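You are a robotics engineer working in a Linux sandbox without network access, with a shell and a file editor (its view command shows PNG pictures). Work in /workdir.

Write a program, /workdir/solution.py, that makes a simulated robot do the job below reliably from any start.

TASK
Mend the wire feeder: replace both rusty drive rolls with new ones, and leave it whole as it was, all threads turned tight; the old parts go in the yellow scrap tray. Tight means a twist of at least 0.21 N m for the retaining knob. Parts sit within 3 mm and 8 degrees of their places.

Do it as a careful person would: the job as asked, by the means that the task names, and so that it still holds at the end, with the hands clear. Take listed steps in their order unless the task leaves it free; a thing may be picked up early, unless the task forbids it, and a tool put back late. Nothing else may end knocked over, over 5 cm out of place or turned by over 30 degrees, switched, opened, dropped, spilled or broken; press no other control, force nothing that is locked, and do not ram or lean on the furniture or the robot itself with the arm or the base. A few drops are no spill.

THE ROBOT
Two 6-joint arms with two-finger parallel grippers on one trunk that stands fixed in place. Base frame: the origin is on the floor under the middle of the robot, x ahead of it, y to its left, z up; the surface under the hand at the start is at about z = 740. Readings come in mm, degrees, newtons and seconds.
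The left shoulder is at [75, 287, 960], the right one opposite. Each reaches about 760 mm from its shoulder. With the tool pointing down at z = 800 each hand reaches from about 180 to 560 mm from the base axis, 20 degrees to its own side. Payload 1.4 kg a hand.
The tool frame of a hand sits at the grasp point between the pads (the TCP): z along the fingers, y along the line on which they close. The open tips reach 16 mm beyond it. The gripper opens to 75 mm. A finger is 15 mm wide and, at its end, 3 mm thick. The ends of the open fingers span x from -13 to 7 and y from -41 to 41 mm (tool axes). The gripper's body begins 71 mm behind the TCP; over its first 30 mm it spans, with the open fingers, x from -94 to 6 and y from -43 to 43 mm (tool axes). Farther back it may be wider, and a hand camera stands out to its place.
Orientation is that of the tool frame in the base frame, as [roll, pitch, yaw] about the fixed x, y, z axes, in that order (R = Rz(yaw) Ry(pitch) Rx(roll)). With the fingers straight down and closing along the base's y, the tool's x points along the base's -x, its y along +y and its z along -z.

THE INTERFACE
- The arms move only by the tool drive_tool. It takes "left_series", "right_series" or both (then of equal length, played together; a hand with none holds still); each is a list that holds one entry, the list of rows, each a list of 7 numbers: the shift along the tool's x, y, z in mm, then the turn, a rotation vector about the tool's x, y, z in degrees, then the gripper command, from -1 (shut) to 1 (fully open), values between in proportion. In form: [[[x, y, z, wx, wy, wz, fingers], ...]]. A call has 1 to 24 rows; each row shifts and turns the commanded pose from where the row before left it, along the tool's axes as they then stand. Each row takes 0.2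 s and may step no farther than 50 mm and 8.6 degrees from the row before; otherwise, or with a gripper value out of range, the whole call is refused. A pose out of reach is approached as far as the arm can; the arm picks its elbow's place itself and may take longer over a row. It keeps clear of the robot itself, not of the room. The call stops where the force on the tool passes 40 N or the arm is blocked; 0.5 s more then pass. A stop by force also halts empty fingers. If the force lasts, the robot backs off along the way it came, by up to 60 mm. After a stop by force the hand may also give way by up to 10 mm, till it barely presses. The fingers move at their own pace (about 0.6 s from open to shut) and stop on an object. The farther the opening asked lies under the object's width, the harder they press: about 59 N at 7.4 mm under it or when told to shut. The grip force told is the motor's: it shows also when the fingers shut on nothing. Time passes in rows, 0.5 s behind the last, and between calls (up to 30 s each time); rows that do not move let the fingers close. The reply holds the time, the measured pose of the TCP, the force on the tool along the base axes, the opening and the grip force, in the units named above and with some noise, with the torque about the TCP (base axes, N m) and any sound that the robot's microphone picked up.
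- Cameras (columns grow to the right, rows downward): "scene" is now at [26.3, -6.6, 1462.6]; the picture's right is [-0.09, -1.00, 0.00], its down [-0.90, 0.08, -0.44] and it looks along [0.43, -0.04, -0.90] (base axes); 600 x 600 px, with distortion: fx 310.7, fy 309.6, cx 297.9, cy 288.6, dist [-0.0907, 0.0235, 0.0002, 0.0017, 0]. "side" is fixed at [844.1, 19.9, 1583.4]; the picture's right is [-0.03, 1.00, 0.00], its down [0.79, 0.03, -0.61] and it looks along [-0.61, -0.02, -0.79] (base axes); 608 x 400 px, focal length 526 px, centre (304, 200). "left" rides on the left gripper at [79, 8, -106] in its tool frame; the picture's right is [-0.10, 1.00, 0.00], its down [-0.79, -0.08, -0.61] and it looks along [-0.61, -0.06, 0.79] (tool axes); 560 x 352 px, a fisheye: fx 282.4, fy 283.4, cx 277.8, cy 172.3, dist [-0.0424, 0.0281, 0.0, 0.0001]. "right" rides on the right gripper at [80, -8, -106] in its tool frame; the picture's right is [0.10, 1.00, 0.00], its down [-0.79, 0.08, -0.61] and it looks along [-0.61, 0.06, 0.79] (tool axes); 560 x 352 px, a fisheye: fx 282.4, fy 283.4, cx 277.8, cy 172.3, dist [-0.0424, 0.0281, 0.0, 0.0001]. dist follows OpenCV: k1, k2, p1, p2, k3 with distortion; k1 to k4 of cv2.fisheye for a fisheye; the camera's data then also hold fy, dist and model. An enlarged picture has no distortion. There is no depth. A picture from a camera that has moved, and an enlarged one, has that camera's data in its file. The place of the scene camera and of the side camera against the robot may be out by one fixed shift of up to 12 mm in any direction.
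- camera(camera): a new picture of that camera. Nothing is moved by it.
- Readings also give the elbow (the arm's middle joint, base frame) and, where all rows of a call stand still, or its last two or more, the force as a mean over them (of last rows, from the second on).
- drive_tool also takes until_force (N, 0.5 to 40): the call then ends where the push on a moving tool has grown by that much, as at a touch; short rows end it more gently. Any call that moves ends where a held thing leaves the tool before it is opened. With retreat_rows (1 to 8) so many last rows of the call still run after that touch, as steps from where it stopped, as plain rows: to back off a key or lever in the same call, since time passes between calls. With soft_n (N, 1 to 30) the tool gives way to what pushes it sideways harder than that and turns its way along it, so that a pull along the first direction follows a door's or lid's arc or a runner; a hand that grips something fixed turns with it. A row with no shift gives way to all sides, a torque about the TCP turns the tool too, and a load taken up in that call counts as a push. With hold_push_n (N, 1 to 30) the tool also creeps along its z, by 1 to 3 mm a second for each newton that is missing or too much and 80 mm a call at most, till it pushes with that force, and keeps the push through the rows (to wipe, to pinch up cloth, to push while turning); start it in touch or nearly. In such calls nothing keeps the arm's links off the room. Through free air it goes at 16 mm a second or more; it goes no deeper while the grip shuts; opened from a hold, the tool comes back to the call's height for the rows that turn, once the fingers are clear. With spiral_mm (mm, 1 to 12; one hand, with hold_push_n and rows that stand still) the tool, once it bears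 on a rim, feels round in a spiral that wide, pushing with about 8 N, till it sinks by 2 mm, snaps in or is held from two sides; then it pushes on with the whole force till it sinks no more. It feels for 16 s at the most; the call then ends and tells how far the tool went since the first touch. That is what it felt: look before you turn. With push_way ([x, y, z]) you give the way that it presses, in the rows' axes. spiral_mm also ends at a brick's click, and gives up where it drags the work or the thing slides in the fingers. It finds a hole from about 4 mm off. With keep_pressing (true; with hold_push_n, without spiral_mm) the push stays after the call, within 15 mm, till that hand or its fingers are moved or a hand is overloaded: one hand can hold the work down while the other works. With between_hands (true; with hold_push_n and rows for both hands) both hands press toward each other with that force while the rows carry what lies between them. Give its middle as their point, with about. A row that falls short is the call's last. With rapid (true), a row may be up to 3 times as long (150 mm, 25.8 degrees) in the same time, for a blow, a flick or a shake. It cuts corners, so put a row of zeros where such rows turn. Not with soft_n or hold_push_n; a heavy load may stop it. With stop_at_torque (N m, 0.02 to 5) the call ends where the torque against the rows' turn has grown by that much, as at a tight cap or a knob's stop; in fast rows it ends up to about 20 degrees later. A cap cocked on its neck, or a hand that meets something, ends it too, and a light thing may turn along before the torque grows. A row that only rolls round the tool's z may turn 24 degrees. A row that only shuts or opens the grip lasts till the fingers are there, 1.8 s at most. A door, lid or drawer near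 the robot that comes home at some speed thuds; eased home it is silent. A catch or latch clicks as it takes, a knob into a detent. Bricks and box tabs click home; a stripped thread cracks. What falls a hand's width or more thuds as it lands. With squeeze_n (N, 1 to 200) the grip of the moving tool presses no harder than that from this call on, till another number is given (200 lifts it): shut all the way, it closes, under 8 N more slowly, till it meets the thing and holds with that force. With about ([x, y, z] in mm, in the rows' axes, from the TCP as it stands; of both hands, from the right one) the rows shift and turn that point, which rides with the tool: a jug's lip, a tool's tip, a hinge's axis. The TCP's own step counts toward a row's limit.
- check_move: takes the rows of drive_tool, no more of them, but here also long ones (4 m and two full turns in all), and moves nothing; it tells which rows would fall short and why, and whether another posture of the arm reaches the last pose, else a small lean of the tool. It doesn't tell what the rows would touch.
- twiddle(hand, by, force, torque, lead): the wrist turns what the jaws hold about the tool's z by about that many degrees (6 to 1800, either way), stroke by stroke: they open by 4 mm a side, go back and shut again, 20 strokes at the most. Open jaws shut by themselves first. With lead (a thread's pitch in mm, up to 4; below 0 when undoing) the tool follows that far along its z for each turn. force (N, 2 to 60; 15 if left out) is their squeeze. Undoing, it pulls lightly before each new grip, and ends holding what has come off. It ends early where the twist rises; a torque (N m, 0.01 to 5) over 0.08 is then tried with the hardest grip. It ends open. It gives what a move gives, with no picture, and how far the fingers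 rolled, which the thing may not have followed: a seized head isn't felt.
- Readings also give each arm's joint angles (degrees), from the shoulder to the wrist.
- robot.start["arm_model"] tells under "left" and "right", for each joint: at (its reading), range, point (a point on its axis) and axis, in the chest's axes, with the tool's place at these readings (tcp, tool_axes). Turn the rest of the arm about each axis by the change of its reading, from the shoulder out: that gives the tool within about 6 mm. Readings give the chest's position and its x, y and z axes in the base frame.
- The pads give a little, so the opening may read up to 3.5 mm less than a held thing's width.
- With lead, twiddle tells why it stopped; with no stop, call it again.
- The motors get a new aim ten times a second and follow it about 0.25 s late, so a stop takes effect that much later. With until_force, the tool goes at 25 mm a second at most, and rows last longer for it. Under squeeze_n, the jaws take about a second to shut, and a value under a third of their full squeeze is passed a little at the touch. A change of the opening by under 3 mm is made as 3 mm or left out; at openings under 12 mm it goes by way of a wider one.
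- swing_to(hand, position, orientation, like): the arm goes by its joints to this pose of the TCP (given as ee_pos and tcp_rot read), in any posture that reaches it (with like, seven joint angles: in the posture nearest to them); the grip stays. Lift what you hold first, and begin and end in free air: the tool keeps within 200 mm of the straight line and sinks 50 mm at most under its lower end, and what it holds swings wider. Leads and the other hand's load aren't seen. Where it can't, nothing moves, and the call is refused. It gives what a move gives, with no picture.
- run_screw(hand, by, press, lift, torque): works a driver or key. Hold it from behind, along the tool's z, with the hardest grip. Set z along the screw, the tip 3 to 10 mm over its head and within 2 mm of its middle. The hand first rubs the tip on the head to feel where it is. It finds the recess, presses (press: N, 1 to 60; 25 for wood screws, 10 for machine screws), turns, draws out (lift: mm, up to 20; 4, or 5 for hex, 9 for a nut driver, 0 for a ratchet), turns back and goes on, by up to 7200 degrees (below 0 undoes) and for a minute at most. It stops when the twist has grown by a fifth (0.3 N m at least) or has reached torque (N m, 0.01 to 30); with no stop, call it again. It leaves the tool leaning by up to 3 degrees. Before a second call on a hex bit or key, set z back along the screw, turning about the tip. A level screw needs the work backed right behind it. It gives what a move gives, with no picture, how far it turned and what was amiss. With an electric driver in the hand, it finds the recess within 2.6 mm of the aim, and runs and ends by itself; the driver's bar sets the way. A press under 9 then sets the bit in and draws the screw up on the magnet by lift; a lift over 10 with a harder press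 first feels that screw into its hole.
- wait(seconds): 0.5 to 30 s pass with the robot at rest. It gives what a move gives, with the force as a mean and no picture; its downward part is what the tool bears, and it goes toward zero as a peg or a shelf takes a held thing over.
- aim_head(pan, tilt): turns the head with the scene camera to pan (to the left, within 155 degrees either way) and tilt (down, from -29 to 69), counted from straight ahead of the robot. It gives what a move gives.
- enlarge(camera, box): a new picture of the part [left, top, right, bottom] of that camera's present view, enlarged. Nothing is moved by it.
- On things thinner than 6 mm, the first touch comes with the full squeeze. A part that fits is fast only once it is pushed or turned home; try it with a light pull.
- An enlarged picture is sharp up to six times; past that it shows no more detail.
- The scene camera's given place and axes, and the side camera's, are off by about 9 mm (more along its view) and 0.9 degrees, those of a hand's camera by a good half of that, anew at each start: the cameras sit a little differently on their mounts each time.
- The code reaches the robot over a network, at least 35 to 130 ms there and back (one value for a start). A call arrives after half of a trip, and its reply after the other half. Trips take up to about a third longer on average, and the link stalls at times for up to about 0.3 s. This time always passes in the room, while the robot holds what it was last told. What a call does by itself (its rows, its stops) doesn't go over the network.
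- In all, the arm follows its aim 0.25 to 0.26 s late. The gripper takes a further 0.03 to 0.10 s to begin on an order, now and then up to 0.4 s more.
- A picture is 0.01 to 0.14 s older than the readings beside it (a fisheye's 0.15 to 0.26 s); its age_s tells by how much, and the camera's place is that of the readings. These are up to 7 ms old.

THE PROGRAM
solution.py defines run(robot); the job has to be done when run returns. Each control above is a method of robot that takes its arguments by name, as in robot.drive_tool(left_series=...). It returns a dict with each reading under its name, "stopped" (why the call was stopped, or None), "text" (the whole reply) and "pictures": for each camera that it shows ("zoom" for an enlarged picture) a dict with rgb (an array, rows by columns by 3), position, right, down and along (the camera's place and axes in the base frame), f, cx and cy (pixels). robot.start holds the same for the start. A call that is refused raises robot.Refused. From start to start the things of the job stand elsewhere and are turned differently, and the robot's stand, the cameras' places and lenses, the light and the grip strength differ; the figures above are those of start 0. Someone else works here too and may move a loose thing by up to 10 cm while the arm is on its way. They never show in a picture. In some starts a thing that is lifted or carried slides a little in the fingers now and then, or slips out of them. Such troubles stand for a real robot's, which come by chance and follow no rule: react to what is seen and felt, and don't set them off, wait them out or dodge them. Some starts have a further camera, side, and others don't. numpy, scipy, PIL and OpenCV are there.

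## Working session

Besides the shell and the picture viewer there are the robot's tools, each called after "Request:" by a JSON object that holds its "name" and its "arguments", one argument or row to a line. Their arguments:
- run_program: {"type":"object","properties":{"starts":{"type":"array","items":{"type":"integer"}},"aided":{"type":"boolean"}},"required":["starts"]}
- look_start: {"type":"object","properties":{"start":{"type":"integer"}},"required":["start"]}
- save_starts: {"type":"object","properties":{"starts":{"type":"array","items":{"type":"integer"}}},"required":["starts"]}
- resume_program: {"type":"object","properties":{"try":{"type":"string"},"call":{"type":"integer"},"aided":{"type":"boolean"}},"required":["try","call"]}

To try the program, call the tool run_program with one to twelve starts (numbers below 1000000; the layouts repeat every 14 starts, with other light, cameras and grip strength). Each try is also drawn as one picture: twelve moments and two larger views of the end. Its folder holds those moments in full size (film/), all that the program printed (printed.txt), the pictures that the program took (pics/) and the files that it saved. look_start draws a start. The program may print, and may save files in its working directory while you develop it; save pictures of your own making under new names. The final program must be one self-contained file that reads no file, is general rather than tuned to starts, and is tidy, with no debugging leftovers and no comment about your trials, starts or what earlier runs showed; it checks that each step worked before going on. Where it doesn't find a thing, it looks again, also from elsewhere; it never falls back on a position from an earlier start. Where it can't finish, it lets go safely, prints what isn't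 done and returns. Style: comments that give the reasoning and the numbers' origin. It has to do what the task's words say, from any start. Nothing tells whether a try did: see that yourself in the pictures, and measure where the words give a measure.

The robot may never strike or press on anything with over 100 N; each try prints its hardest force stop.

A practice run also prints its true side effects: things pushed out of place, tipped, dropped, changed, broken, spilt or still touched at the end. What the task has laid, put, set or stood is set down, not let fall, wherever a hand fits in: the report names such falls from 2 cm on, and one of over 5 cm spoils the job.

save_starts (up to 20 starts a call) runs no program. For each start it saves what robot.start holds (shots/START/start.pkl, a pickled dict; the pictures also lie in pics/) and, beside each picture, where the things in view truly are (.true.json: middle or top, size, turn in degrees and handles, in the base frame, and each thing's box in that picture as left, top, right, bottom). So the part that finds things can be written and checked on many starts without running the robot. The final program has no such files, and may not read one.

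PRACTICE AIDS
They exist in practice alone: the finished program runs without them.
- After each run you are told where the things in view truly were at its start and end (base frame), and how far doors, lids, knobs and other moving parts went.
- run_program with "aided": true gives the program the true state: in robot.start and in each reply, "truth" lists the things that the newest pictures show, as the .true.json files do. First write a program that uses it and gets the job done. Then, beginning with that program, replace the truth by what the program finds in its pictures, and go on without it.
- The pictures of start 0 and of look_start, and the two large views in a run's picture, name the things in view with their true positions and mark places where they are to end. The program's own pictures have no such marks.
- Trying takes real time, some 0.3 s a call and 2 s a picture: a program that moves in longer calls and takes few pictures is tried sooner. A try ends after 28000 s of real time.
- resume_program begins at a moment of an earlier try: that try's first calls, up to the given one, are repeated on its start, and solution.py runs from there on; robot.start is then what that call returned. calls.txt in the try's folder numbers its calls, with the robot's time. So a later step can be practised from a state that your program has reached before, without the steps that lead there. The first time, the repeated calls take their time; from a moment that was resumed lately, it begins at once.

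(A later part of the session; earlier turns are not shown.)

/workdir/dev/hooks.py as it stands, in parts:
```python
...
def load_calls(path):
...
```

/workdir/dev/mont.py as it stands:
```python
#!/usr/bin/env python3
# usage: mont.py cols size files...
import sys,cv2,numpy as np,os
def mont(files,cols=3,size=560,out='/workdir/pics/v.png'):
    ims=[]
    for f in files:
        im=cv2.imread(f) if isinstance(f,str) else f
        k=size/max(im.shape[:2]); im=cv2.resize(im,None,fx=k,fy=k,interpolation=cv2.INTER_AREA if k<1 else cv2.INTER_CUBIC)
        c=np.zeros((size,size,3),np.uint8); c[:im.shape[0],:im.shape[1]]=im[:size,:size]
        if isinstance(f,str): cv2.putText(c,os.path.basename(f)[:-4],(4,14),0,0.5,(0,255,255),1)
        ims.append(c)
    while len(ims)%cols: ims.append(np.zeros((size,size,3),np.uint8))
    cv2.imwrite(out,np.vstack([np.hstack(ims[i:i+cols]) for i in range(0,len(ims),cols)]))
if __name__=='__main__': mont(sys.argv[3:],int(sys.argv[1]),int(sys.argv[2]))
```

```bash
cd /workdir && cat src/45_hand.py src/50_bench.py
```

```text
OPEN = 12.0         # how much wider than a part the fingers go round it
HOVER = 35.0        # how far above its place a hand stops to look at a part


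class FingerOutline:
    """The fingers' outlines in pictures at several openings, in the hand camera's given axes."""

    def __init__(self, views, to_camera):
        self.views, self.to_camera = views, to_camera

    def match(self, _, T, reach):
        counts = (16, 10, 6, 2, 16, 16)
        k = np.repeat(np.arange(len(counts)), counts)
        shares = np.concatenate([(np.arange(n) + 0.5) / n * 0.8 + 0.1 for n in counts])
        sides = np.diff(FINGER_EDGE, axis=0)[k]
        columns = []
        for view, opening in self.views:
            for sign in (1, -1):
                points = (FINGER_EDGE[k] + shares[:, None] * sides + [0, opening / 2, 0]) * [1, sign, 1]
                points = apply(self.to_camera, points)
                along = -sign * sides * [1, sign, 1] @ self.to_camera[:3, :3].T / 30
                points, pixels, normals = view.in_sight((points, *view.across(T, points, along)))
                offset, found = peaks(slopes(view.smooth, pixels, normals, reach)[..., 1], 2.5)
                columns.append((points, pixels + offset[:, None] * normals, normals, found))
        return [np.concatenate(column) for column in zip(*columns)]


def finger_blocks(opening):
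    """The corners of convex blocks, in tool axes, that hold the fingers with a little to spare."""
    sections = FINGER + (2, -3, 3, 2.5)
    return [np.array([(x, sign * (opening / 2 + y), z) for z, *xs, thick in pair for x in xs for y in (-1.5, thick)])
            for sign in (1, -1) for pair in zip(sections, sections[1:])]


class Hand(Arm, Eye):
    """An arm with its camera, and the thing that it holds."""

    def __init__(self, robot, side):
        Arm.__init__(self, robot, side)
        Eye.__init__(self, robot, side)
        self.mount = inv(self.reading) @ camera_pose(self.lens)
        self.held = None
        self.grasp = None       # the tool's pose in the held thing's axes, as planned
        self.load = None        # the held thing's pose in tool axes, as seen

    @property
    def place(self):
        return self.now @ self.mount

    def blockers(self):
        blocks = finger_blocks(self.width)
        if self.held:
            blocks.append(apply(self.load, self.held.part.hull * 1.15))
        return [apply(inv(self.mount), block) for block in blocks]

    def calibrate(self):
        """Finds how the camera sits on its mount, from the fingers at two openings."""
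        views = []
        for opening in (68, 36):
            self.play([None] * 3, opening)
            views.append((View(self.enlarge((0, 0.14, 1), 200), None), self.width))
        # The task gives about 5 mm and 0.5 degrees, more along the view.
        T, share = fit(views[0][0], FingerOutline(views, inv(self.mount)), np.eye(4),
                       (45, 40, 30, 20, 15, 10, 8, 6, 4, 3, 2, 2), (4, 4, 7, .35, .35, .35))
        if share > 0.75:
            self.mount = self.mount @ inv(T)
        return share > 0.75

    def fix(self, feeder, span=0):
        """Finds the hand's true pose from a look at the feeder; it may be span mm out."""
        view = self.look((0, np.clip(self.now[1, 3], -SHAFT_Y, SHAFT_Y), 65), 130)
        T, share = fit(view, feeder, inv(view.place), (8, 6, 4, 3, 2, 2), (20, 20, 20, 5, 5, 5))
        seen = view.place @ T
        if share < 0.7 or span:
            span = max(span, 12)
            guesses = [spin(yaw) for yaw in steps(span / 5, 2)]
            shifts = lattice(steps(span, 3), steps(span, 3), steps(span / 2, 6))
            seen, share = search(view, feeder, guesses, shifts, 4, (20, 20, 20, 5, 5, 5))
        if share > 0.6:
            self.learn(inv(seen) @ self.now)
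        return share > 0.6

    def measure(self):
        """Finds how the held thing sits. Between the pads it can slide, and turn about
        the closing axis and about its own."""
        part = self.held.part
        view = View(self.look(apply(self.now, self.load[:3, 3]), part.radius + 14).lens, self.mount)
        for span, pitch, step in ((4, 5, 0.7), (14, 45, 1.2)):
            turns = steps(part.period / 2 if part.flats is None else 0, 7.5)
            guesses = [nudged(self.load @ spin(turn), np.array([0, 0, 0, 0, angle, 0]))
                       for angle in steps(pitch, 5) for turn in turns]
            T, share = search(view, part, guesses, lattice(x=steps(span, step), z=steps(span, step)),
                              step, (3, 3, 3, 3, 3, 10))
            if share > 0.5:
                self.load = T
                return True
        return False

    @property
    def carried(self):
        """The held thing's pose."""
        return self.now @ self.load

    def tool_for(self, T):
        """The tool's pose that puts the held thing at T."""
        return T @ inv(self.load)

    def clasp(self, thing, T):
        """Shuts on a thing that stands at T, with the full squeeze."""
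        self.held, self.load = thing, inv(self.now) @ T
        self.grip(thing.part.width - 8)
        self.check()

    def swivel(self, K, grasp, start, end, heights=(0, 0), opening=None, turn=25):
        """Sets the fingers, and takes a grasp round the axis of K from one angle and height to another."""
        shares = np.linspace(0, 1, int(np.ceil(abs(end - start) / (0.91 * turn))) + 1)[1:]
        way = self.through([K @ shift(z=np.interp(share, (0, 1), heights)) @ spin(start + (end - start) * share) @ grasp
                            for share in shares])
        first = [] if opening in (None, self.opening) else [None]
        self.play(first + self.rows(way, 100, turn), opening, rapid=True)

    def holds(self):
        """Fingers that have closed further than the thing is wide have lost it."""
        return abs(self.width - self.held.part.width) < 3.5

    def check(self):
        if not self.holds():
            raise Setback(f'the {self.held.name} is not in the {self.side} hand')

    def release(self):
        """Takes the push off, opens and rises clear."""
        thing, T = self.held, self.now
        self.relax()
        self.grip(thing.part.width + OPEN)
        self.held, thing.carried = None, False
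        self.move(shift(z=HOVER) @ T, 15)
# ---------------------------------------------------------------- what stands where

def seat(side, z):
    """A place on the left (1) or right (-1) shaft. At this heading a roll fits the hexagon."""
    return shift(0, side * SHAFT_Y, z)


def shaft_at(T):
    """The shaft that a pose is on, or 0."""
    return int(np.sign(T[1, 3])) if T is not None and norm([T[0, 3], abs(T[1, 3]) - SHAFT_Y]) < 5 else 0


def over_feeder(T):
    return (T[:2, 3] > BODY_OUTLINE.min(0)).all() and (T[:2, 3] < BODY_OUTLINE.max(0)).all()


class Thing:
    """A knob (DARK), a rusty roll (RUST) or a new one (STEEL). It has no pose
    while it is carried, or while its place isn't known."""

    def __init__(self, skin, T=None):
        self.skin, self.pose = skin, T
        self.part = KNOB if skin == DARK else ROLL
        self.name = {DARK: 'knob', RUST: 'rusty roll', STEEL: 'new roll'}[skin]
        self.carried = self.tight = False

    def prism(self):
        x, y, z = self.pose[:3, 3]
        if self.skin == RUST:
            return circle(x, y, 19.9), z - 5.5, z + 5.5, RUST
        return circle(x, y, self.part.radius + 0.5, 16), z - self.part.half, z + self.part.half + 1, PLAIN


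class Bench:
    """What is known of the table: the feeder's frame, the parts, the tray and the leaflet."""

    def __init__(self, robot):
        self.robot, self.head = robot, Eye(robot, 'scene')
        self.base = self.tray = None
        self.wall = np.zeros((len(XS), len(YS)), bool)
        self.things = [Thing(skin, T) for side in (1, -1) for skin, T in (
            (RUST, seat(side, ROLL_SEAT)), (DARK, seat(side, KNOB_SEAT)), (STEEL, None))]

    def standing(self, but=None):
        return [thing for thing in self.things if thing.pose is not None and thing is not but]

    def fitted(self, part, side):
        return next((thing for thing in self.things if thing.part is part and shaft_at(thing.pose) == side), None)

    def loose(self, skin):
        return [thing for thing in self.things if thing.skin == skin and not shaft_at(thing.pose)]

    def feeder(self):
        return Fixture(feeder_prisms() + [thing.prism() for thing in self.standing() if over_feeder(thing.pose)], 2.5)

    def find_feeder(self):
        """Finds the feeder by its red rim, then by its edges, and so the places of the
        scene camera and the robot in its frame."""
        frame = shift(-400, 0, -TABLE_Z)    # centres the map on the arms' range
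        for pan, tilt in ((0, 62), (0, 50), (25, 58), (-25, 58)):
            self.robot.aim_head(pan=pan, tilt=tilt)
            picture = self.robot.camera(camera='scene')['pictures']['scene']
            self.head.place = frame @ camera_pose(picture)
            top = Map(View(picture, self.head.place), 52)
            for rim in top.spots(top.red, (163, 244), (-9, 0), (-35, -22), 0.3)[:3]:
                # The rim looks the same turned round; its middle is 20.5 mm behind the shafts.
                guesses = [rim @ spin(way + turn) @ shift(-20.5, 0, -52) for way in (0, 180) for turn in (-3, 0, 3)]
                T, share = search(self.head.look(rim[:3, 3], 165), self.feeder(), guesses,
                                  lattice(steps(18, 3), steps(18, 3), steps(30, 15)), 3, (20, 20, 20, .7, .7, 5))
                if share > 0.6:
                    self.head.place = inv(T) @ self.head.place
                    self.base = inv(shift(*T[:2, 3]) @ spin(heading(T))) @ frame
                    return
        raise Setback('the feeder is not to be seen')

    def find_tray(self, view):
        top = Map(view, TRAY_RIM / 2)
        found = top.spots(top.yellow, TRAY_SIZE, (-25, 0), (10, 22), 0.45)
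        return shift(z=-TRAY_RIM / 2) @ found[0] if found else None

    def find_wall(self, view):
        """All that is big and not in front of the shafts, but for the feeder, counts as the leaflet."""
        top = Map(view, 0)
        rest = top.odd & ~top.covered(feeder_prisms(), 8) & (XS[:, None] > 0)
        return cv2.morphologyEx(rest.astype(np.uint8), cv2.MORPH_OPEN, disc(32)) > 0

    def missing(self, skin):
        return [thing for thing in self.things if thing.skin == skin and thing.pose is None and not thing.carried]

    def find_parts(self, eye, view):
        """Looks for the missing parts on the table and in the tray: round spots
        of their colours that prove to have their shape when enlarged."""
        top = Map(view, 10)
        taken = top.bulk | top.covered(feeder_prisms(), 0) | (XS[:, None] < -200) | (abs(YS) > 600)
        for skin, mask, radius in ((RUST, top.brown, 20), (DARK, top.dark, 15), (STEEL, top.odd & ~top.brown, 20)):
            for T in top.spots(mask, radius, (-9, -2), (7, 13), 0.4):
                if (self.missing(skin) and not taken[tuple(cells(T[:3, 3]))]
                        and all(norm(gap(T, thing.pose)[:2]) > 20 for thing in self.standing())):
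                    thing = self.missing(skin)[0]
                    z = (TRAY_FLOOR if self.in_tray(T) else 0) + thing.part.half
                    T = eye.find(thing.part, shift(*T[:2, 3], z), 12)
                    if T is not None:
                        thing.pose = shift(*T[:2, 3], z) @ spin(heading(T))

    def survey(self):
        """Takes stock with the scene camera, while the arms are out of its way."""
        view = self.head.look()
        self.tray, self.wall = self.find_tray(view), self.find_wall(view)
        for thing in self.standing():
            if not over_feeder(thing.pose):
                thing.pose = None
        self.find_parts(self.head, view)

    def in_tray(self, T):
        return (T is not None and self.tray is not None
                and (abs((inv(self.tray) @ T)[:2, 3]) < np.array(TRAY_SIZE) / 2 - 10).all())

    def obstacles(self, but, margin):
        prisms = feeder_prisms() + [thing.prism() for thing in self.standing(but)]
        # The robot's own platform, as measured in the side camera's pictures.
        prisms.append((apply(self.base, raised(rect(-200, 152, -410, 410), 0))[:, :2], 0, 920 - TABLE_Z, PLAIN))
        if self.tray is not None:
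            a, b = np.array(TRAY_SIZE) / 2
            for wall in (rect(-a, a, b - 4, b), rect(-a, a, -b, 4 - b), rect(a - 4, a, -b, b), rect(-a, 4 - a, -b, b)):
                prisms.append((apply(self.tray, raised(wall, 0))[:, :2], 0, TRAY_RIM, PLAIN))
        return Obstacles(prisms, self.wall, margin)

    def vacant(self, places, thing):
        """Those places where the thing would touch no other."""
        return [T for T in places if all(norm(gap(T, other.pose)[:2]) > thing.part.radius + other.part.radius + 4
                                         for other in self.standing(thing))]

    def tray_places(self, roll):
        if self.tray is None:
            raise Setback('the tray is not to be seen')
        return self.vacant([self.tray @ shift(x, y, TRAY_FLOOR + ROLL.half)
                            for y in (0, 18, -18) for x in (30, -30, 0)], roll)

    def plate_places(self, knob, side):
        """The plate's two bare front corners, where a knob is out of the way but at hand."""
        return self.vacant([shift(-33, s * 72, PLATE_TOP + KNOB.half) for s in (side, -side)], knob)

    def table_places(self, thing):
        """Bare places on the table, those in front of the feeder first."""
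        points = lattice(steps(200, 40), steps(280, 40), [thing.part.half])
        points = points[self.obstacles(thing, 40).near[tuple(cells(points).T)] == 0]
        places = [shift(*p) for p in sorted(points, key=lambda p: norm(p[:2] - (-110, 0)))]
        return [T for T in places if not self.in_tray(T)]


# ---------------------------------------------------------------- choosing a grasp

class Plan:
    """A hand and a grasp that take a thing from where it is to one of some goals.

    Tilt 10 comes first: there the last joint stands upright, and turns the tool by
    itself. More tilt reaches further; less keeps the camera off the robot's platform.
    A knob on its stud also needs room to be turned by sweep either way.
    """

    TILTS = (10, 15, 5, 20, 0, 25, 30, -10, -20)

    def __init__(self, bench, hands, thing, goals):
        self.thing, part = thing, thing.part
        if thing.carried:
            choices = [(hand, [hand.grasp]) for hand in hands if hand.held is thing]
        else:
            hands = sorted(hands, key=lambda hand: sum(
                norm(T[:2, 3] - apply(hand.base, hand.chain.points[0])[:2]) for T in (thing.pose, *goals[:1])))
            turns = np.arange(0, part.period, 15) if part.flats is None else [part.flats]
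            choices = [(hand, [part.grasp(turn, tilt) for turn in turns]) for tilt in self.TILTS for hand in hands]
        self.fingers = finger_points(part.width + OPEN)
        for margin, self.sweep, self.bend in ((4, 90, 35), (4, 45, 35), (2, 45, 35), (2, 45, 22)):
            self.room = bench.obstacles(thing, margin)
            for self.hand, grasps in choices:
                options = []
                for self.grasp in grasps:
                    start, strain = (None, 0) if thing.carried else self.stance([upright(thing.pose)])
                    if strain is not None:
                        goal, more = self.stance(goals)
                        if goal is not None:
                            options.append((strain + more, start, goal, self.grasp))
                if options:
                    _, self.start, self.goal, self.grasp = min(options, key=lambda option: option[0])
                    return
        raise OutOfReach(f'no hand can bring the {thing.name} to its place')

    def stance(self, places):
        """The first place at which the grasp is free and in reach, turned in the
        part's symmetry so as to twist the wrist least; and that twist."""
        hand, part = self.hand, self.thing.part
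        for T in places:
            sweep = steps(self.sweep, 15) if part is KNOB and shaft_at(T) else [0]
            twists = wrap(np.arange(0, 360, part.period) + heading(T @ self.grasp @ spin(90)) - 90 - hand.bearing(T))
            for k in np.argsort(abs(twists)):
                P = T @ spin(k * part.period)
                tools = [P @ spin(angle) @ self.grasp for angle in sweep]
                if (abs(twists[k]) + sweep[-1] < 115 and all(self.room.free(tool, self.fingers) for tool in tools)
                        and all(hand.reaches(tool, self.bend) and hand.reaches(shift(z=22) @ tool, slack=2.5)
                                for tool in tools[::3])):
                    return P, abs(twists[k])
        return None, None
```

```bash
cd /workdir && for f in dev/mk.sh dev/hooks.py dev/hooks2.py dev/main.py dev/lg.sh dev/rp.py dev/lib2.py dev/ed.py dev/x.py dev/t20.py; do echo "#### $f"; cat $f; done; ls runs/020_start48
```

```text
#### dev/mk.sh
#!/bin/bash
# usage: mk.sh [dev runner]; without an argument builds the final file
cd /workdir
python3 - "$@" <<'PY'
import glob,sys
s='\n\n\n'.join(open(f).read().strip('\n') for f in sorted(glob.glob('src/*.py')))+'\n'
if sys.argv[1:]: s+=open('dev/hooks.py').read()+''.join(open(f).read() for f in sys.argv[1:])
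compile(s,'solution.py','exec'); open('solution.py','w').write(s); print(len(s.splitlines()),'lines')
PY
#### dev/hooks.py


# ======================= development only =======================
import pickle, os, time
np.set_printoptions(precision=2, suppress=True, linewidth=220)
class Tap:
    """Logs every call; replays the first calls of an earlier log."""
    def __init__(s, robot, replay=None, upto=0):
        s.robot = robot; s.Refused = getattr(robot, 'Refused', RuntimeError); s.old = []; s.n = 0
        s.f = open('calls.pkl', 'wb') if robot is not None else None
        if replay:
            s.old = load_calls(replay); s.start = s.old[0][2]; s.old = s.old[1:upto + 1]
        else: s.start = robot.start
        s.keep('start', {}, s.start); s.last = s.start
    def keep(s, name, kw, r):
        if s.f is None: return
        r = dict(r); r['pictures'] = {k: dict(p, rgb=cv2.imencode('.png', np.asarray(p['rgb']))[1].tobytes()) for k, p in r.get('pictures', {}).items()}
        pickle.dump((name, kw, r), s.f); s.f.flush()
    def __getattr__(s, name):
        def call(**kw):
            if s.n < len(s.old):
                n0, kw0, r = s.old[s.n]
                if n0 != name: raise RuntimeError(f'replay: call {s.n + 1} was {n0}, now {name}')
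                if name == 'drive_tool':
                    for side, arm in ARMS.items():
                        k = side + '_series'
                        if k in kw:
                            for row in kw[k][0][::-1]: arm.command = arm.command @ inv(pose(rot(row[3:6]), row[:3]))
                            for row in kw0[k][0]: arm.command = arm.command @ pose(rot(row[3:6]), row[:3])
                kw = kw0
            elif s.robot is None: raise EOFError
            else: r = getattr(s.robot, name)(**kw)
            s.n += 1; s.keep(name, kw, r); s.last = r
            if r.get('truth'): s.truth = r['truth']
            if 'time' in r: s.t = r['time']
            if r.get('stopped'): print(f'   [{s.n}] STOP', r['stopped'])
            for k in r:
                if 'sound' in k or 'heard' in k: print(f'   [{s.n}] SOUND', r[k])
            return r
        return call
def load_calls(path):
    out = []
    with open(path if path.endswith('.pkl') else f'/workdir/runs/{path}/calls.pkl', 'rb') as f:
        while True:
            try: n, kw, r = pickle.load(f)
            except (EOFError, pickle.UnpicklingError): break
            for p in r['pictures'].values(): p['rgb'] = cv2.imdecode(np.frombuffer(p['rgb'], np.uint8), 1)
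            out.append((n, kw, r))
    return out
ARMS = {}
_init = Arm.__init__
def _arm_init(s, robot, side): _init(s, robot, side); ARMS[side] = s
Arm.__init__ = _arm_init
def show(a, tag=''):
    print(f'[{a.robot.n}] {tag:8s} t={a.robot.__dict__.get("t",0):.1f} now', a.now[:3, 3], 'lag', gap(a.reading, a.command), 'F', a.force, 'T', a.torque, 'w', a.width)
def things(t, name):
    t = t['truth'] if 'truth' in t else t; t = t['things'] if isinstance(t, dict) else t
    return [o for o in t if o['name'] == name]
def tr(t, name): return [(o['centre'], o['yaw'], o['tilt']) for o in things(t, name)]
#### dev/hooks2.py

# ---- tracing
LOGF=open('log.txt','w') if not globals().get('OFFLINE') else None
def say(*a):
    print(*a,file=LOGF,flush=True)
def ps(T): return None if T is None else f'{T[:3,3].round(1)} h{heading(T):.1f} l{lean(T):.1f}'
def ts(T): return f'{T[:3,3].round(1)} yaw{wrap(heading(T@spin(90))-90):.0f} t{180-lean(T):.0f}'
SH=[]
def _wrapf(name):
    f=globals()[name]
    def g(*a,**k):
        r=f(*a,**k); SH.append((name[0],round(r[1],2))); return r
    return g
_fit0=fit; _search0=search
def search(*a,**k):
    n=len(SH); r=_search0(*a,**k); del SH[n:]; SH.append(('s',round(r[1],2))); return r
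def fit(*a,**k):
    r=_fit0(*a,**k); SH.append(('f',round(r[1],2))); return r
def stamp(o):
    r=getattr(o,'robot',None) or TAP; return f'[{r.n} {r.__dict__.get("t",0):.0f}s]'
def trace(cls,name,fmt):
    f=getattr(cls,name)
    def g(s,*a,**k):
        SH.clear(); pre=s.now if isinstance(s,Arm) else None; n0=TAP.n
        r=f(s,*a,**k); say(stamp(s),getattr(s,'side',getattr(s,'name',''))[:1],name,fmt(s,r,pre,*a),*( [str(SH)] if SH else []),*([f'({TAP.n-n0} calls)'] if TAP.n-n0>1 else [])); SH.clear(); return r
    setattr(cls,name,g)
def st(s): return f'{ts(s.now)} lag{gap(s.reading,s.command).round(1)} F{s.force} Tz{s.torque[2]} w{s.width}'+(f' held {ps(s.carried)}' if s.held else '')
trace(Hand,'calibrate',lambda s,r,p:r)
trace(Hand,'fix',lambda s,r,p,*a:f'{r} {gap(p,s.now).round(1)}')
trace(Eye,'find',lambda s,r,p,part,near,span:f'{part.name} near {near[:3,3].round()} -> {ps(r)}')
trace(Hand,'measure',lambda s,r,p:f'{r} load {s.load[:3,3].round(1)} carried {ps(s.carried)}')
trace(Arm,'settle',lambda s,r,p,T,*a:f'{r} {gap(s.now,T).round(1)}')
trace(Arm,'move',lambda s,r,p,T,*a:f'miss{gap(s.now,T)[:3].round(1)} {st(s)}')
trace(Arm,'travel',lambda s,r,p,T,*a:f'{ts(s.now)} miss{gap(s.now,T).round()} w{s.width}')
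trace(Arm,'grip',lambda s,r,p,*a:st(s))
trace(Bench,'survey',lambda s,r,p:f'tray {ps(s.tray)} '+'; '.join(f'{t.name} {ps(t.pose)}' for t in s.things))
trace(Bench,'find_feeder',lambda s,r,p:f'feeder at {ps(inv(s.base))}')
trace(Bench,'find_tray',lambda s,r,p,v:ps(r))
trace(Plan,'__init__',lambda s,r,p,*a:f'{s.thing.name} {s.hand.side} m{s.room.margin} sweep{s.sweep} from {None if s.start is None else ts(s.start@s.grasp)} to {ts(s.goal@s.grasp)}')
_play=Arm.play
def play(s,rows,opening=None,**o):
    r=_play(s,rows,opening,**o)
    if o: say(stamp(s),s.side[0],'play',len(rows),*o,st(s))
    return r
Arm.play=play
def truth(name=None):
    t=TAP.truth; t=t['things'] if isinstance(t,dict) else t
    return '; '.join(f"{o['name']} {o['centre']} y{o['yaw']} t{o.get('tilt')}" for o in t if 'centre' in o and (name is None or o['name']==name))
#### dev/main.py

# ---- checkpoints and truth
import copy
def _save(job,tag):
    class P(pickle.Pickler):
        def persistent_id(s,o):
            return 'robot' if o is job.robot else 'KNOB' if o is KNOB else 'ROLL' if o is ROLL else None
        def reducer_override(s,o):
            if isinstance(o,type) and o.__name__ in ('Job','Hand','Bench','Eye','Thing','Chain'): return (str,(o.__name__,))
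            return NotImplemented
    def flat(o):
        if o is job.robot: return ('@robot',)
        if o is KNOB or o is ROLL: return ('@part',o.name.upper())
        if isinstance(o,(Job,Hand,Bench,Eye,Thing,Chain,View)): return ('@obj',type(o).__name__,id(o),{k:flat(v) for k,v in o.__dict__.items()})
        if isinstance(o,list): return [flat(v) for v in o]
        return o
    pickle.dump(flat(job),open(f'state_{TAP.n}.pkl','wb'))
def _load(path,robot):
    seen={}
    def un(o):
        if isinstance(o,tuple) and o and isinstance(o[0],str):
            if o[0]=='@robot': return robot
            if o[0]=='@part': return globals()[o[1]]
            if o[0]=='@obj':
                if o[2] not in seen:
                    x=seen[o[2]]=object.__new__(globals()[o[1]]); x.__dict__.update({k:un(v) for k,v in o[3].items()})
                return seen[o[2]]
        if isinstance(o,list): return [un(v) for v in o]
        return o
    return un(pickle.load(open(path,'rb')))
_attempt=Job.attempt
def attempt(s,words,step):
    say(f'===== [{TAP.n}] {words}'); _save(s,words); t0=time.time()
    def st():
        try: step()
        except Exception as e:
            import traceback; say('!!!!! SETBACK',repr(e),[f.name for f in traceback.extract_tb(e.__traceback__) if f.name not in('g','st','play')]); raise
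    r=_attempt(s,words,st)
    if 'truth' in TAP.__dict__: say('TRUTH',truth())
    return r
Job.attempt=attempt
_line=Job.line_up
def line_up(s,hand,T):
    _line(s,hand,T)
    if 'truth' in TAP.__dict__: say('LINED',truth('retaining knob' if hand.held.part is KNOB else 'drive roll'))
Job.line_up=line_up
_run=run
RESUME=None
def run(robot):
    global TAP
    TAP=Tap(robot)
    if not RESUME: return _run(TAP)
    job=_load(f'/workdir/runs/{RESUME[0]}/state_{RESUME[1]}.pkl',TAP); TAP.n=RESUME[1]
    _J=Job.__new__
    Job.__init__=lambda s,r:s.__dict__.update(job.__dict__); Job.prepare=RESUME[2] if RESUME[2:] else (lambda s:None)
    _run(TAP)
_s2=search
SF=None if globals().get('OFFLINE') else open('searches.pkl','wb')
def search(view,shape,*a,**k):
    r=_s2(view,shape,*a,**k)
    if SF and isinstance(shape,Part):
        lens=dict(view.lens,rgb=cv2.imencode('.png',view.rgb)[1].tobytes())
        pickle.dump((TAP.n,lens,view.place,np.packbits(view.blocked),shape.name,a,r),SF); SF.flush()
    return r
#### dev/lg.sh
#!/bin/bash
# lg.sh run pattern before after
grep -v -e ' settle True' runs/$1/log.txt | grep -B${3:-4} -A${4:-3} -e "$2" | cut -c1-${5:-230}
#### dev/rp.py
exec(open('/workdir/dev/lib2.py').read())
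TAP=None; traced(None)
exec(open('/workdir/dev/main.py').read())
_save=lambda *a:0
SEARCHES=[]
_s1=search
def search(view,shape,*a,**k):
    r=_s1(view,shape,*a,**k); SEARCHES.append((TAP.n,view,shape,a,r)); return r
_C={}
def replay(runname,n,upto=10**6,fn=None):
    """Runs the job offline from the checkpoint at call n."""
    global TAP
    TAP=Tap(None,runname,upto); TAP.n=n
    job=_load(f'/workdir/runs/{runname}/state_{n}.pkl',TAP); ARMS.update({h.side:h for h in job.hands})
    try: (fn or Job.mend)(job)
    except (EOFError,RuntimeError) as e: print('END',repr(e))
    return job
def pic(i,**k):
    n,view,shape,a,r=SEARCHES[i]; im=drawm(view,inv(view.place)@r[0],shape,**k); im[view.blocked>0]//=2
    cv2.putText(im,f'{n} {r[1]:.2f}',(5,25),0,.8,(0,255,255),2); return im
#### dev/lib2.py
import sys,os,glob,pickle,time; sys.path.insert(0,'/workdir/dev')
from mont import mont
for f in sorted(glob.glob('/workdir/src/*.py')): exec(compile(open(f).read(),f,'exec'))
exec(compile(open('/workdir/dev/hooks.py').read(),'/workdir/dev/hooks.py','exec'))
def drawm(view,T,shape,R=2,gamma=.7):
    im=(255*(view.rgb[...,::-1]/255.)**gamma).astype(np.uint8).copy()
    P,tg,n,found=shape.match(view,T,R); u=view.pixels(apply(T,P)); e=((tg-u)*n).sum(1)
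    for p,x,s in zip(u,e,found): cv2.circle(im,tuple((p*8).round().astype(int)),8,(0,255,0) if abs(x)<1 and s else (255,0,255),-1,cv2.LINE_AA,3)
    return im
def traced(tap):
    g=globals(); g['OFFLINE']=True; g['TAP']=tap; exec(compile(open('/workdir/dev/hooks2.py').read(),'/workdir/dev/hooks2.py','exec'),g)
def searches(run):
    out=[]
    with open(f'/workdir/runs/{run}/searches.pkl','rb') as f:
        while True:
            try: n,lens,place,b,name,a,r=pickle.load(f)
            except (EOFError,pickle.UnpicklingError): break
            lens['rgb']=cv2.imdecode(np.frombuffer(lens['rgb'],np.uint8),1); v=View(lens,place); v.blocked=np.unpackbits(b)[:v.blocked.size].reshape(v.blocked.shape)
            out.append((n,v,globals()[name.upper()],a,r))
    return out
def shot(S,**k):
    n,view,shape,a,r=S; im=drawm(view,inv(view.place)@r[0],shape,**k); im[view.blocked>0]//=2
    cv2.putText(im,f'{n} {r[1]:.2f}',(5,25),0,.8,(0,255,255),2); return im
#### dev/ed.py
def edit(p,*pairs):
    p='/workdir/'+p; s=open(p).read()
    for a,b in pairs:
        assert s.count(a)==1,(p,a,s.count(a)); s=s.replace(a,b)
    open(p,'w').write(s)
def between(p,a,b):
    s=open('/workdir/'+p).read(); i=s.index(a); return s[i:s.index(b,i)] if b else s[i:]
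#### dev/x.py
RESUME=('017_start40',218)
_pick=Job.pick
def pick(s,thing,goals):
    p=_pick(s,thing,goals); p.sweep=45
    if goals[0][1,3]<0: p.goal=p.goal@spin(-45)
    return p
Job.pick=pick
#### dev/t20.py
from lib2 import *
import json
FE=[(395,0),(445,0),(495,0),(445,50),(495,100),(395,50),(445,100),(345,-50),(345,0),(345,100),(395,100),(445,-100),(445,0),(445,-100)]
def ts(T): return f'{wrap(heading(T@spin(90))-90):.0f}'
BEND=float(sys.argv[1])
def reaches_(s,T,slack=.5):
    q=s.joints(T); return abs(gap(s.placed(q),T)).max()<slack and (slack>1 or q[2]-13.8>BEND)

for s in range(14):
    class R0: start=pickle.load(open(f'../shots/{s}/start.pkl','rb'))
    t=[o for f in glob.glob(f'../shots/{s}/pics/*.true.json') for o in json.load(open(f))['things']]; t=list({(o['name'],str(o.get('centre'))):o for o in t}.values())
    J=Job(R0); B=J.bench; B.base=W=shift(-FE[s][0],-FE[s][1],-740)
    for h in J.hands: h.base=W
    o=tr(t,'yellow scrap tray')[0]; B.tray=W@shift(*o[0][:2],740)@spin(o[1])
    if s<12:
        fn=f'/tmp/wall{s}.npy'
        if not os.path.exists(fn):
          C=load_calls(f'012_start{s+28}'); i=[k for k,c in enumerate(C) if c[0]=='camera'][0]
          class R1:
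            start=C[0][2]; aim_head=lambda **k:0; camera=lambda **k:C[i][2]; enlarge=lambda **k:C[i+1][2]
          B1=Bench(R1); B1.find_feeder(); v=B1.head.look(); np.save(fn,B1.find_wall(v))
        B.wall=np.load(fn)
    B.things+=[Thing(STEEL,W@shift(*o[0])@spin(o[1])) for o in tr(t,'drive roll')]
    of=lambda skin:[t for t in B.things if t.skin==skin]; out=[]; t0=time.time()
    def do(th,goals):
        try:
            p=Plan(B,J.hands,th,goals); b=[p.hand.joints(T@p.grasp)[2]-13.8 for T in (p.start,p.goal)]
            out.append(f'{p.hand.side[0]} t{180-lean(p.grasp):.0f} b{b[0]:.0f}>{b[1]:.0f}'+(' m2' if p.room.margin<4 else '')+(' s45' if p.sweep<90 else '')); th.pose=p.goal
        except Setback: out.append('FAIL'); th.pose=goals[0]
    for k in of(DARK): do(k,[shift(-33,shaft_at(k.pose)*72,70)])
    for r in of(RUST): do(r,J.tray_places(r))
    for r,g in zip(of(STEEL),(1,-1)): do(r,[seat(g,77)])
    for r,g in zip(of(DARK),(1,-1)): do(r,[seat(g,95)])
    print(s,' | '.join(out),round(time.time()-t0,1),'tray',o[0][:2],flush=True)
calls.pkl
calls.txt
film
film.png
log.txt
pics
printed.txt
searches.pkl
solution.py
state_0.pkl
state_108.pkl
state_125.pkl
state_146.pkl
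state_173.pkl
state_199.pkl
state_28.pkl
state_281.pkl
state_283.pkl
state_286.pkl
state_288.pkl
state_290.pkl
state_292.pkl
state_295.pkl
state_68.pkl
```

```bash
cd /workdir && grep -v ' settle True' runs/020_start48/log.txt | awk '/\[27[0-9] /,0' | cut -c1-260 | head -60; sed -n 275,297p runs/020_start48/calls.txt | cut -c1-200
```

```text
[270 446s] l play 1 rapid [ -2.6  39.  107.8] yaw-51 t11 lag[-3.1 -2.6 -4.7  1.3  0.2 -1.6] F[3.1 1.1 4. ] Tz0.07 w26.5 held [ 0.  35.4 96.1] h-73.9 l1.2
[271 446s] l play 1 rapid [ -1.1  39.7 107.5] yaw-66 t11 lag[-2.2 -3.4 -4.7  1.1 -0.  -1.5] F[2.4 0.7 2.5] Tz0.07 w26.5 held [ 0.5 35.5 95.8] h-89.0 l1.2
[272 447s] l play 1 rapid [  0.5  40.2 107.7] yaw-81 t11 lag[-4.  -3.1 -3.   1.   0.2 -1.6] F[5.3 1.1 1.2] Tz0.07 w26.5 held [ 1.1 35.7 96. ] h-103.8 l1.1
[273 448s] l play 1 rapid [  2.5  40.3 107.4] yaw-97 t10 lag[-3.3 -3.1 -4.5  0.7  0.4 -1.4] F[-0.7  2.   0.8] Tz0.06 w26.5 held [ 2.  35.9 95.6] h-119.1 l0.5
[274 449s] l play 1 rapid [  3.6  39.5 107.9] yaw-110 t10 lag[-4.1 -2.1 -3.3  0.7  0.6 -2.8] F[ 4.3 -1.5  0.9] Tz0.32 w26.5 held [ 2.2 35.4 96.1] h-132.7 l0.5
[275 450s] l play 9 rapid [  4.2  40.1 107.7] yaw-110 t10 lag[ -0.7  -9.2  -1.9  -5.4   3.7 177.9] F[ 0.3 -0.2 -0.4] Tz0.01 w38.6 held [ 2.8 36.  95.9] h-132.5 l0.5
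[276 451s] l play 2 rapid [  4.6  39.3 107.5] yaw-114 t10 lag[ -3.3  -8.1  -2.8  -5.3   3.5 174.6] F[2.3 0.1 2.8] Tz0.52 w26.7 held [ 2.9 35.3 95.7] h-136.9 l0.6
[278 454s] l grip [ 14.1  36.7 107.7] yaw-143 t8 lag[-10.1   1.9  -0.2  -2.    3.6  28.5] F[-0.9  1.5  0.8] Tz0.02 w38.9 held [11.4 34.  95.7] h-165.6 l3.3
[279 455s] l move miss[-9.6  2.8 34.8] [ 14.1  36.5 107.7] yaw-143 t8 lag[-8.7  1.4 40.8 -2.9  3.3 28.9] F[-0.6  0.4  0.3] Tz-0.04 w38.9
[280 455s] l fix True [-2.   0.9  1.1  0.4 -1.2 -0. ] [('f', 0.95)]
[281 455s] l find knob near [ 0. 34. 95.] -> [ 0.1 34.  95.1] h-151.7 l1.2 [('s', 0.69)]
TRUTH drive roll [445.0, 66.0, 817.0] y151.0 t0; drive roll [445.0, 134.0, 817.0] y30.0 t0; retaining knob [445.0, 134.0, 835.0] y-106.0 t0; retaining knob [411.0, 28.0, 810.0] y-135.0 t0; rusty drive roll [408.0, -127.0, 750.0] y-135.0 t0; rusty drive roll [3
===== [281] fitting the right knob
[281 455s]  __init__ knob left m4 sweep90 from [-37.8 -73.3  81.5] yaw23 t10 to [ -4.  -32.3 106.8] yaw-22 t10
[281 455s]  __init__ knob left m4 sweep90 from [-37.8 -73.3  81.5] yaw23 t10 to [ -4.  -32.3 106.8] yaw-22 t10
!!!!! SETBACK Setback('the left hand was held up on its way') ['<lambda>', 'fit_knob', 'pick', 'approach', 'go', 'travel', 'travel']
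TRUTH drive roll [445.0, 66.0, 817.0] y151.0 t0; drive roll [445.0, 134.0, 817.0] y30.0 t0; retaining knob [445.0, 134.0, 835.0] y-106.0 t0; retaining knob [411.0, 28.0, 810.0] y-135.0 t0; rusty drive roll [408.0, -127.0, 750.0] y-135.0 t0; rusty drive roll [3
===== [283] taking stock
!!!!! SETBACK Setback('the left hand was held up on its way') ['recover', 'withdraw', 'travel', 'travel']
TRUTH drive roll [445.0, 66.0, 817.0] y151.0 t0; drive roll [445.0, 134.0, 817.0] y30.0 t0; retaining knob [445.0, 134.0, 835.0] y-106.0 t0; retaining knob [411.0, 28.0, 810.0] y-135.0 t0; rusty drive roll [408.0, -127.0, 750.0] y-135.0 t0; rusty drive roll [3
===== [286] fitting the right knob
[286 464s]  __init__ knob left m4 sweep90 from [-37.8 -73.3  81.5] yaw23 t10 to [ -4.  -32.3 106.8] yaw-22 t10
[286 464s]  __init__ knob left m4 sweep90 from [-37.8 -73.3  81.5] yaw23 t10 to [ -4.  -32.3 106.8] yaw-22 t10
!!!!! SETBACK Setback('the left hand was held up on its way') ['<lambda>', 'fit_knob', 'pick', 'approach', 'go', 'travel', 'travel']
TRUTH drive roll [445.0, 66.0, 817.0] y151.0 t0; drive roll [445.0, 134.0, 817.0] y30.0 t0; retaining knob [445.0, 134.0, 835.0] y-106.0 t0; retaining knob [411.0, 28.0, 810.0] y-135.0 t0; rusty drive roll [408.0, -127.0, 750.0] y-135.0 t0; rusty drive roll [3
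===== [288] taking stock
!!!!! SETBACK Setback('the left hand was held up on its way') ['recover', 'withdraw', 'travel', 'travel']
TRUTH drive roll [445.0, 66.0, 817.0] y151.0 t0; drive roll [445.0, 134.0, 817.0] y30.0 t0; retaining knob [445.0, 134.0, 835.0] y-106.0 t0; retaining knob [411.0, 28.0, 810.0] y-135.0 t0; rusty drive roll [408.0, -127.0, 750.0] y-135.0 t0; rusty drive roll [3
===== [290] fitting the right knob
[290 478s]  __init__ knob left m4 sweep90 from [-37.8 -73.3  81.5] yaw23 t10 to [ -4.  -32.3 106.8] yaw-22 t10
[290 478s]  __init__ knob left m4 sweep90 from [-37.8 -73.3  81.5] yaw23 t10 to [ -4.  -32.3 106.8] yaw-22 t10
!!!!! SETBACK Setback('the left hand was held up on its way') ['<lambda>', 'fit_knob', 'pick', 'approach', 'go', 'travel', 'travel']
TRUTH drive roll [445.0, 66.0, 817.0] y147.0 t0; drive roll [445.0, 134.0, 817.0] y30.0 t0; retaining knob [445.0, 134.0, 835.0] y-106.0 t0; retaining knob [267.0, 12.0, 754.0] y-75.0 t90; rusty drive roll [408.0, -127.0, 750.0] y-135.0 t0; rusty drive roll [3
===== [292] taking stock
!!!!! SETBACK Setback('the left hand was held up on its way') ['recover', 'withdraw', 'travel', 'travel']
TRUTH drive roll [445.0, 66.0, 817.0] y147.0 t0; drive roll [445.0, 134.0, 817.0] y30.0 t0; retaining knob [445.0, 134.0, 835.0] y-106.0 t0; retaining knob [268.0, 23.0, 754.0] y-63.0 t90; rusty drive roll [408.0, -127.0, 750.0] y-135.0 t0; rusty drive roll [3
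===== [295] emptying the hands
TRUTH drive roll [445.0, 66.0, 817.0] y147.0 t0; drive roll [445.0, 134.0, 817.0] y30.0 t0; retaining knob [445.0, 134.0, 835.0] y-106.0 t0; retaining knob [268.0, 23.0, 754.0] y-63.0 t90; rusty drive roll [408.0, -127.0, 750.0] y-135.0 t0; rusty drive roll [3
===== [295] clearing the hands
!!!!! SETBACK Setback('the left hand was held up on its way') ['recover', 'withdraw', 'travel', 'travel']
TRUTH drive roll [445.0, 66.0, 817.0] y147.0 t0; drive roll [445.0, 134.0, 817.0] y30.0 t0; retaining knob [445.0, 134.0, 835.0] y-106.0 t0; retaining knob [268.0, 23.0, 754.0] y-63.0 t90; rusty drive roll [408.0, -127.0, 750.0] y-135.0 t0; rusty drive roll [3
275 450.2 s drive_tool
276 451.4 s drive_tool
277 452.8 s drive_tool
278 453.9 s drive_tool
279 454.7 s drive_tool
280 454.8 s enlarge
281 454.9 s enlarge
282 456.0 s drive_tool
283 458.6 s drive_tool
284 460.2 s drive_tool
285 463.4 s drive_tool
286 464.5 s drive_tool
287 467.2 s drive_tool
288 471.1 s drive_tool
289 473.4 s drive_tool
290 477.5 s drive_tool
291 481.6 s drive_tool
292 482.4 s drive_tool
293 484.0 s drive_tool
294 489.4 s drive_tool
295 491.3 s drive_tool
296 492.2 s drive_tool
297 494.3 s drive_tool
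```

```bash
cd /workdir/dev && cat > t27.py <<'EOF'
from lib2 import *
C=load_calls('020_start48')
for i in range(272,296):
    n,kw,r=C[i]
    if n=='drive_tool':
        k=[k for k in kw if 'series' in k][0]; s=k.split('_')[0]; rows=np.array(kw[k][0])
        print(i,s,len(rows),r['time'],r[s+'_ee_pos'],r[s+'_tcp_rot'],r[s+'_joint angles'],r[s+'_ft_force'],r['stopped'])
    else: print(i,n)
print(C[282][2]['text'][:1500])
EOF
python3 t27.py
```

```text
272 left 1 447.2 [440.9, 138.8, 848.8] [179.5, 12.3, 100.4] [23.9, 34.4, 0.0, 88.7, 49.5, 80.2, -54.9] [5.3, 1.1, 1.2] None
273 left 1 448.1 [442.8, 139.3, 848.4] [178.8, 11.4, 85.1] [24.3, 34.8, 0.0, 88.2, 52.1, 79.6, -70.1] [-0.7, 2.0, 0.8] None
274 left 1 448.8 [444.0, 139.0, 848.9] [178.2, 10.9, 71.4] [24.4, 34.7, 0.0, 88.2, 54.2, 79.3, -83.7] [4.3, -1.5, 0.9] None
275 left 9 450.2 [444.6, 139.6, 848.7] [178.2, 10.9, 71.6] [24.3, 34.7, 0.0, 88.2, 54.1, 79.4, -83.6] [0.3, -0.2, -0.4] None
276 left 2 451.4 [445.0, 138.9, 848.5] [178.0, 10.7, 67.2] [24.4, 34.7, 0.0, 88.2, 54.7, 79.3, -88.0] [2.3, 0.1, 2.8] None
277 left 23 452.8 [447.2, 137.7, 848.8] [177.2, 9.5, 44.2] [24.4, 34.5, 0.0, 88.7, 57.6, 80.1, -111.3] [-1.0, -1.4, 3.0] None
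278 left 2 453.9 [455.1, 137.0, 848.7] [176.3, 7.0, 38.4] [24.6, 34.5, 0.0, 89.0, 56.4, 82.1, -116.7] [-0.9, 1.5, 0.8] None
279 left 5 454.7 [455.1, 136.8, 848.7] [176.4, 6.8, 38.3] [24.7, 34.5, 0.0, 89.0, 56.4, 82.3, -116.8] [-0.6, 0.4, 0.3] None
280 enlarge
281 enlarge
282 left 24 456.0 [455.1, 136.8, 848.7] [176.4, 6.8, 38.3] [24.7, 34.5, 0.0, 89.0, 56.4, 82.4, -116.8] [-0.4, 0.2, 0.6] None
283 left 10 458.6 [454.9, 151.9, 836.9] [177.4, 9.9, 72.0] [22.7, 36.1, 0.0, 88.8, 51.6, 80.4, -84.8] [-1.3, -0.4, 13.1] None
284 left 24 460.2 [454.6, 140.2, 835.0] [-176.9, 8.0, 40.0] [25.1, 41.1, 0.0, 81.2, 64.0, 84.1, -115.4] [-6.2, 2.1, 9.0] None
285 left 24 463.4 [582.4, 269.8, 852.0] [177.7, 6.7, 98.5] [6.1, 71.3, 0.0, 20.6, 84.1, 84.1, -75.1] [-1.4, 0.1, -0.2] None
286 left 3 464.5 [584.3, 269.8, 854.3] [177.1, 6.8, 98.5] [6.1, 71.3, 0.0, 20.1, 84.0, 84.1, -75.1] [-1.4, 0.4, 0.0] None
287 left 24 467.2 [409.2, 117.2, 832.5] [172.9, 2.3, 31.0] [31.0, 25.2, 0.0, 108.5, 41.1, 84.7, -117.6] [0.2, 0.7, -0.1] None
288 left 23 471.1 [214.2, 199.8, 809.4] [176.1, 9.9, 107.9] [38.5, -6.8, 0.0, 152.7, 23.8, 87.8, -33.1] [0.8, -0.4, 1.0] None
289 left 24 473.4 [315.2, 295.0, 834.0] [175.4, 4.9, 56.7] [5.6, 0.3, 0.0, 139.1, 38.8, 83.5, -117.4] [-1.3, -0.3, -0.3] None
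290 left 18 477.5 [541.8, 276.4, 857.3] [178.0, 4.0, 132.5] [5.9, 58.1, 0.0, 45.5, 72.1, 88.8, -41.6] [-1.4, -0.4, 0.2] None
291 left 24 481.6 [272.2, -27.7, 758.5] [175.1, -0.4, 39.4] [64.0, 39.6, 0.0, 105.3, 30.5, 91.5, -76.6] [2.0, -1.3, 1.5] None
292 left 16 482.4 [272.7, -27.3, 758.5] [175.0, -0.4, 39.5] [64.0, 39.5, 0.0, 105.4, 30.3, 91.5, -76.6] [0.7, -1.5, 2.9] None
293 left 24 484.0 [284.9, -25.2, 757.1] [176.2, 1.3, 3.3] [59.8, 37.0, 0.0, 110.0, 30.2, 87.1, -116.8] [-8.2, -2.6, 8.9] None
294 left 24 489.4 [474.3, 334.3, 908.4] [176.0, 0.3, 134.8] [0.6, 37.7, 0.0, 70.8, 68.5, 92.7, -44.7] [-2.9, 0.8, -0.6] None
295 left 16 491.3 [518.5, 421.4, 909.5] [175.9, 3.2, 171.7] [-12.0, 62.5, 0.0, 25.2, 87.9, 92.8, -20.3] [-1.3, -0.7, -0.1] None
time: 456.0
left_ee_pos: [455.1, 136.8, 848.7]
left_tcp_rot: [176.4, 6.8, 38.3]
left_ft_force: [-0.4, 0.2, 0.6]
left_ft_torque: [-0.01, 0.03, 0.05]
left_width: 38.9
left_grasp_force: 0.2
left_joint angles: [24.7, 34.5, 0.0, 89.0, 56.4, 82.4, -116.8]
left_elbow: [214.1, 229.0, 1178.0]
left hand out of reach, approached as far as the arm can: row 1 (row 1: joint 6 at its end (1 is at the shoulder); short by 5.0 mm and 7.0 degrees)
right_ee_pos: [189.9, -556.5, 962.4]
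right_tcp_rot: [177.7, 1.2, 128.2]
right_ft_force: [0.2, 0.2, 0.0]
right_ft_torque: [-0.03, 0.02, 0.0]
right_width: 51.2
right_grasp_force: 0.0
right_joint angles: [-62.9, 12.2, 0.0, 94.9, 72.2, 87.5, -11.1]
right_elbow: [95.1, -367.0, 1217.9]
left joints allow a turn about the tool's z of: [0.0, -240.0]
chest position: [0.0, -0.1, 960.0]
chest axes: [[1.0, 0.0, 0.0], [0.0, 1.0, 0.0], [0.0, 0.0, 1.0]]
head pan, tilt: [0.0, 62.1]
```

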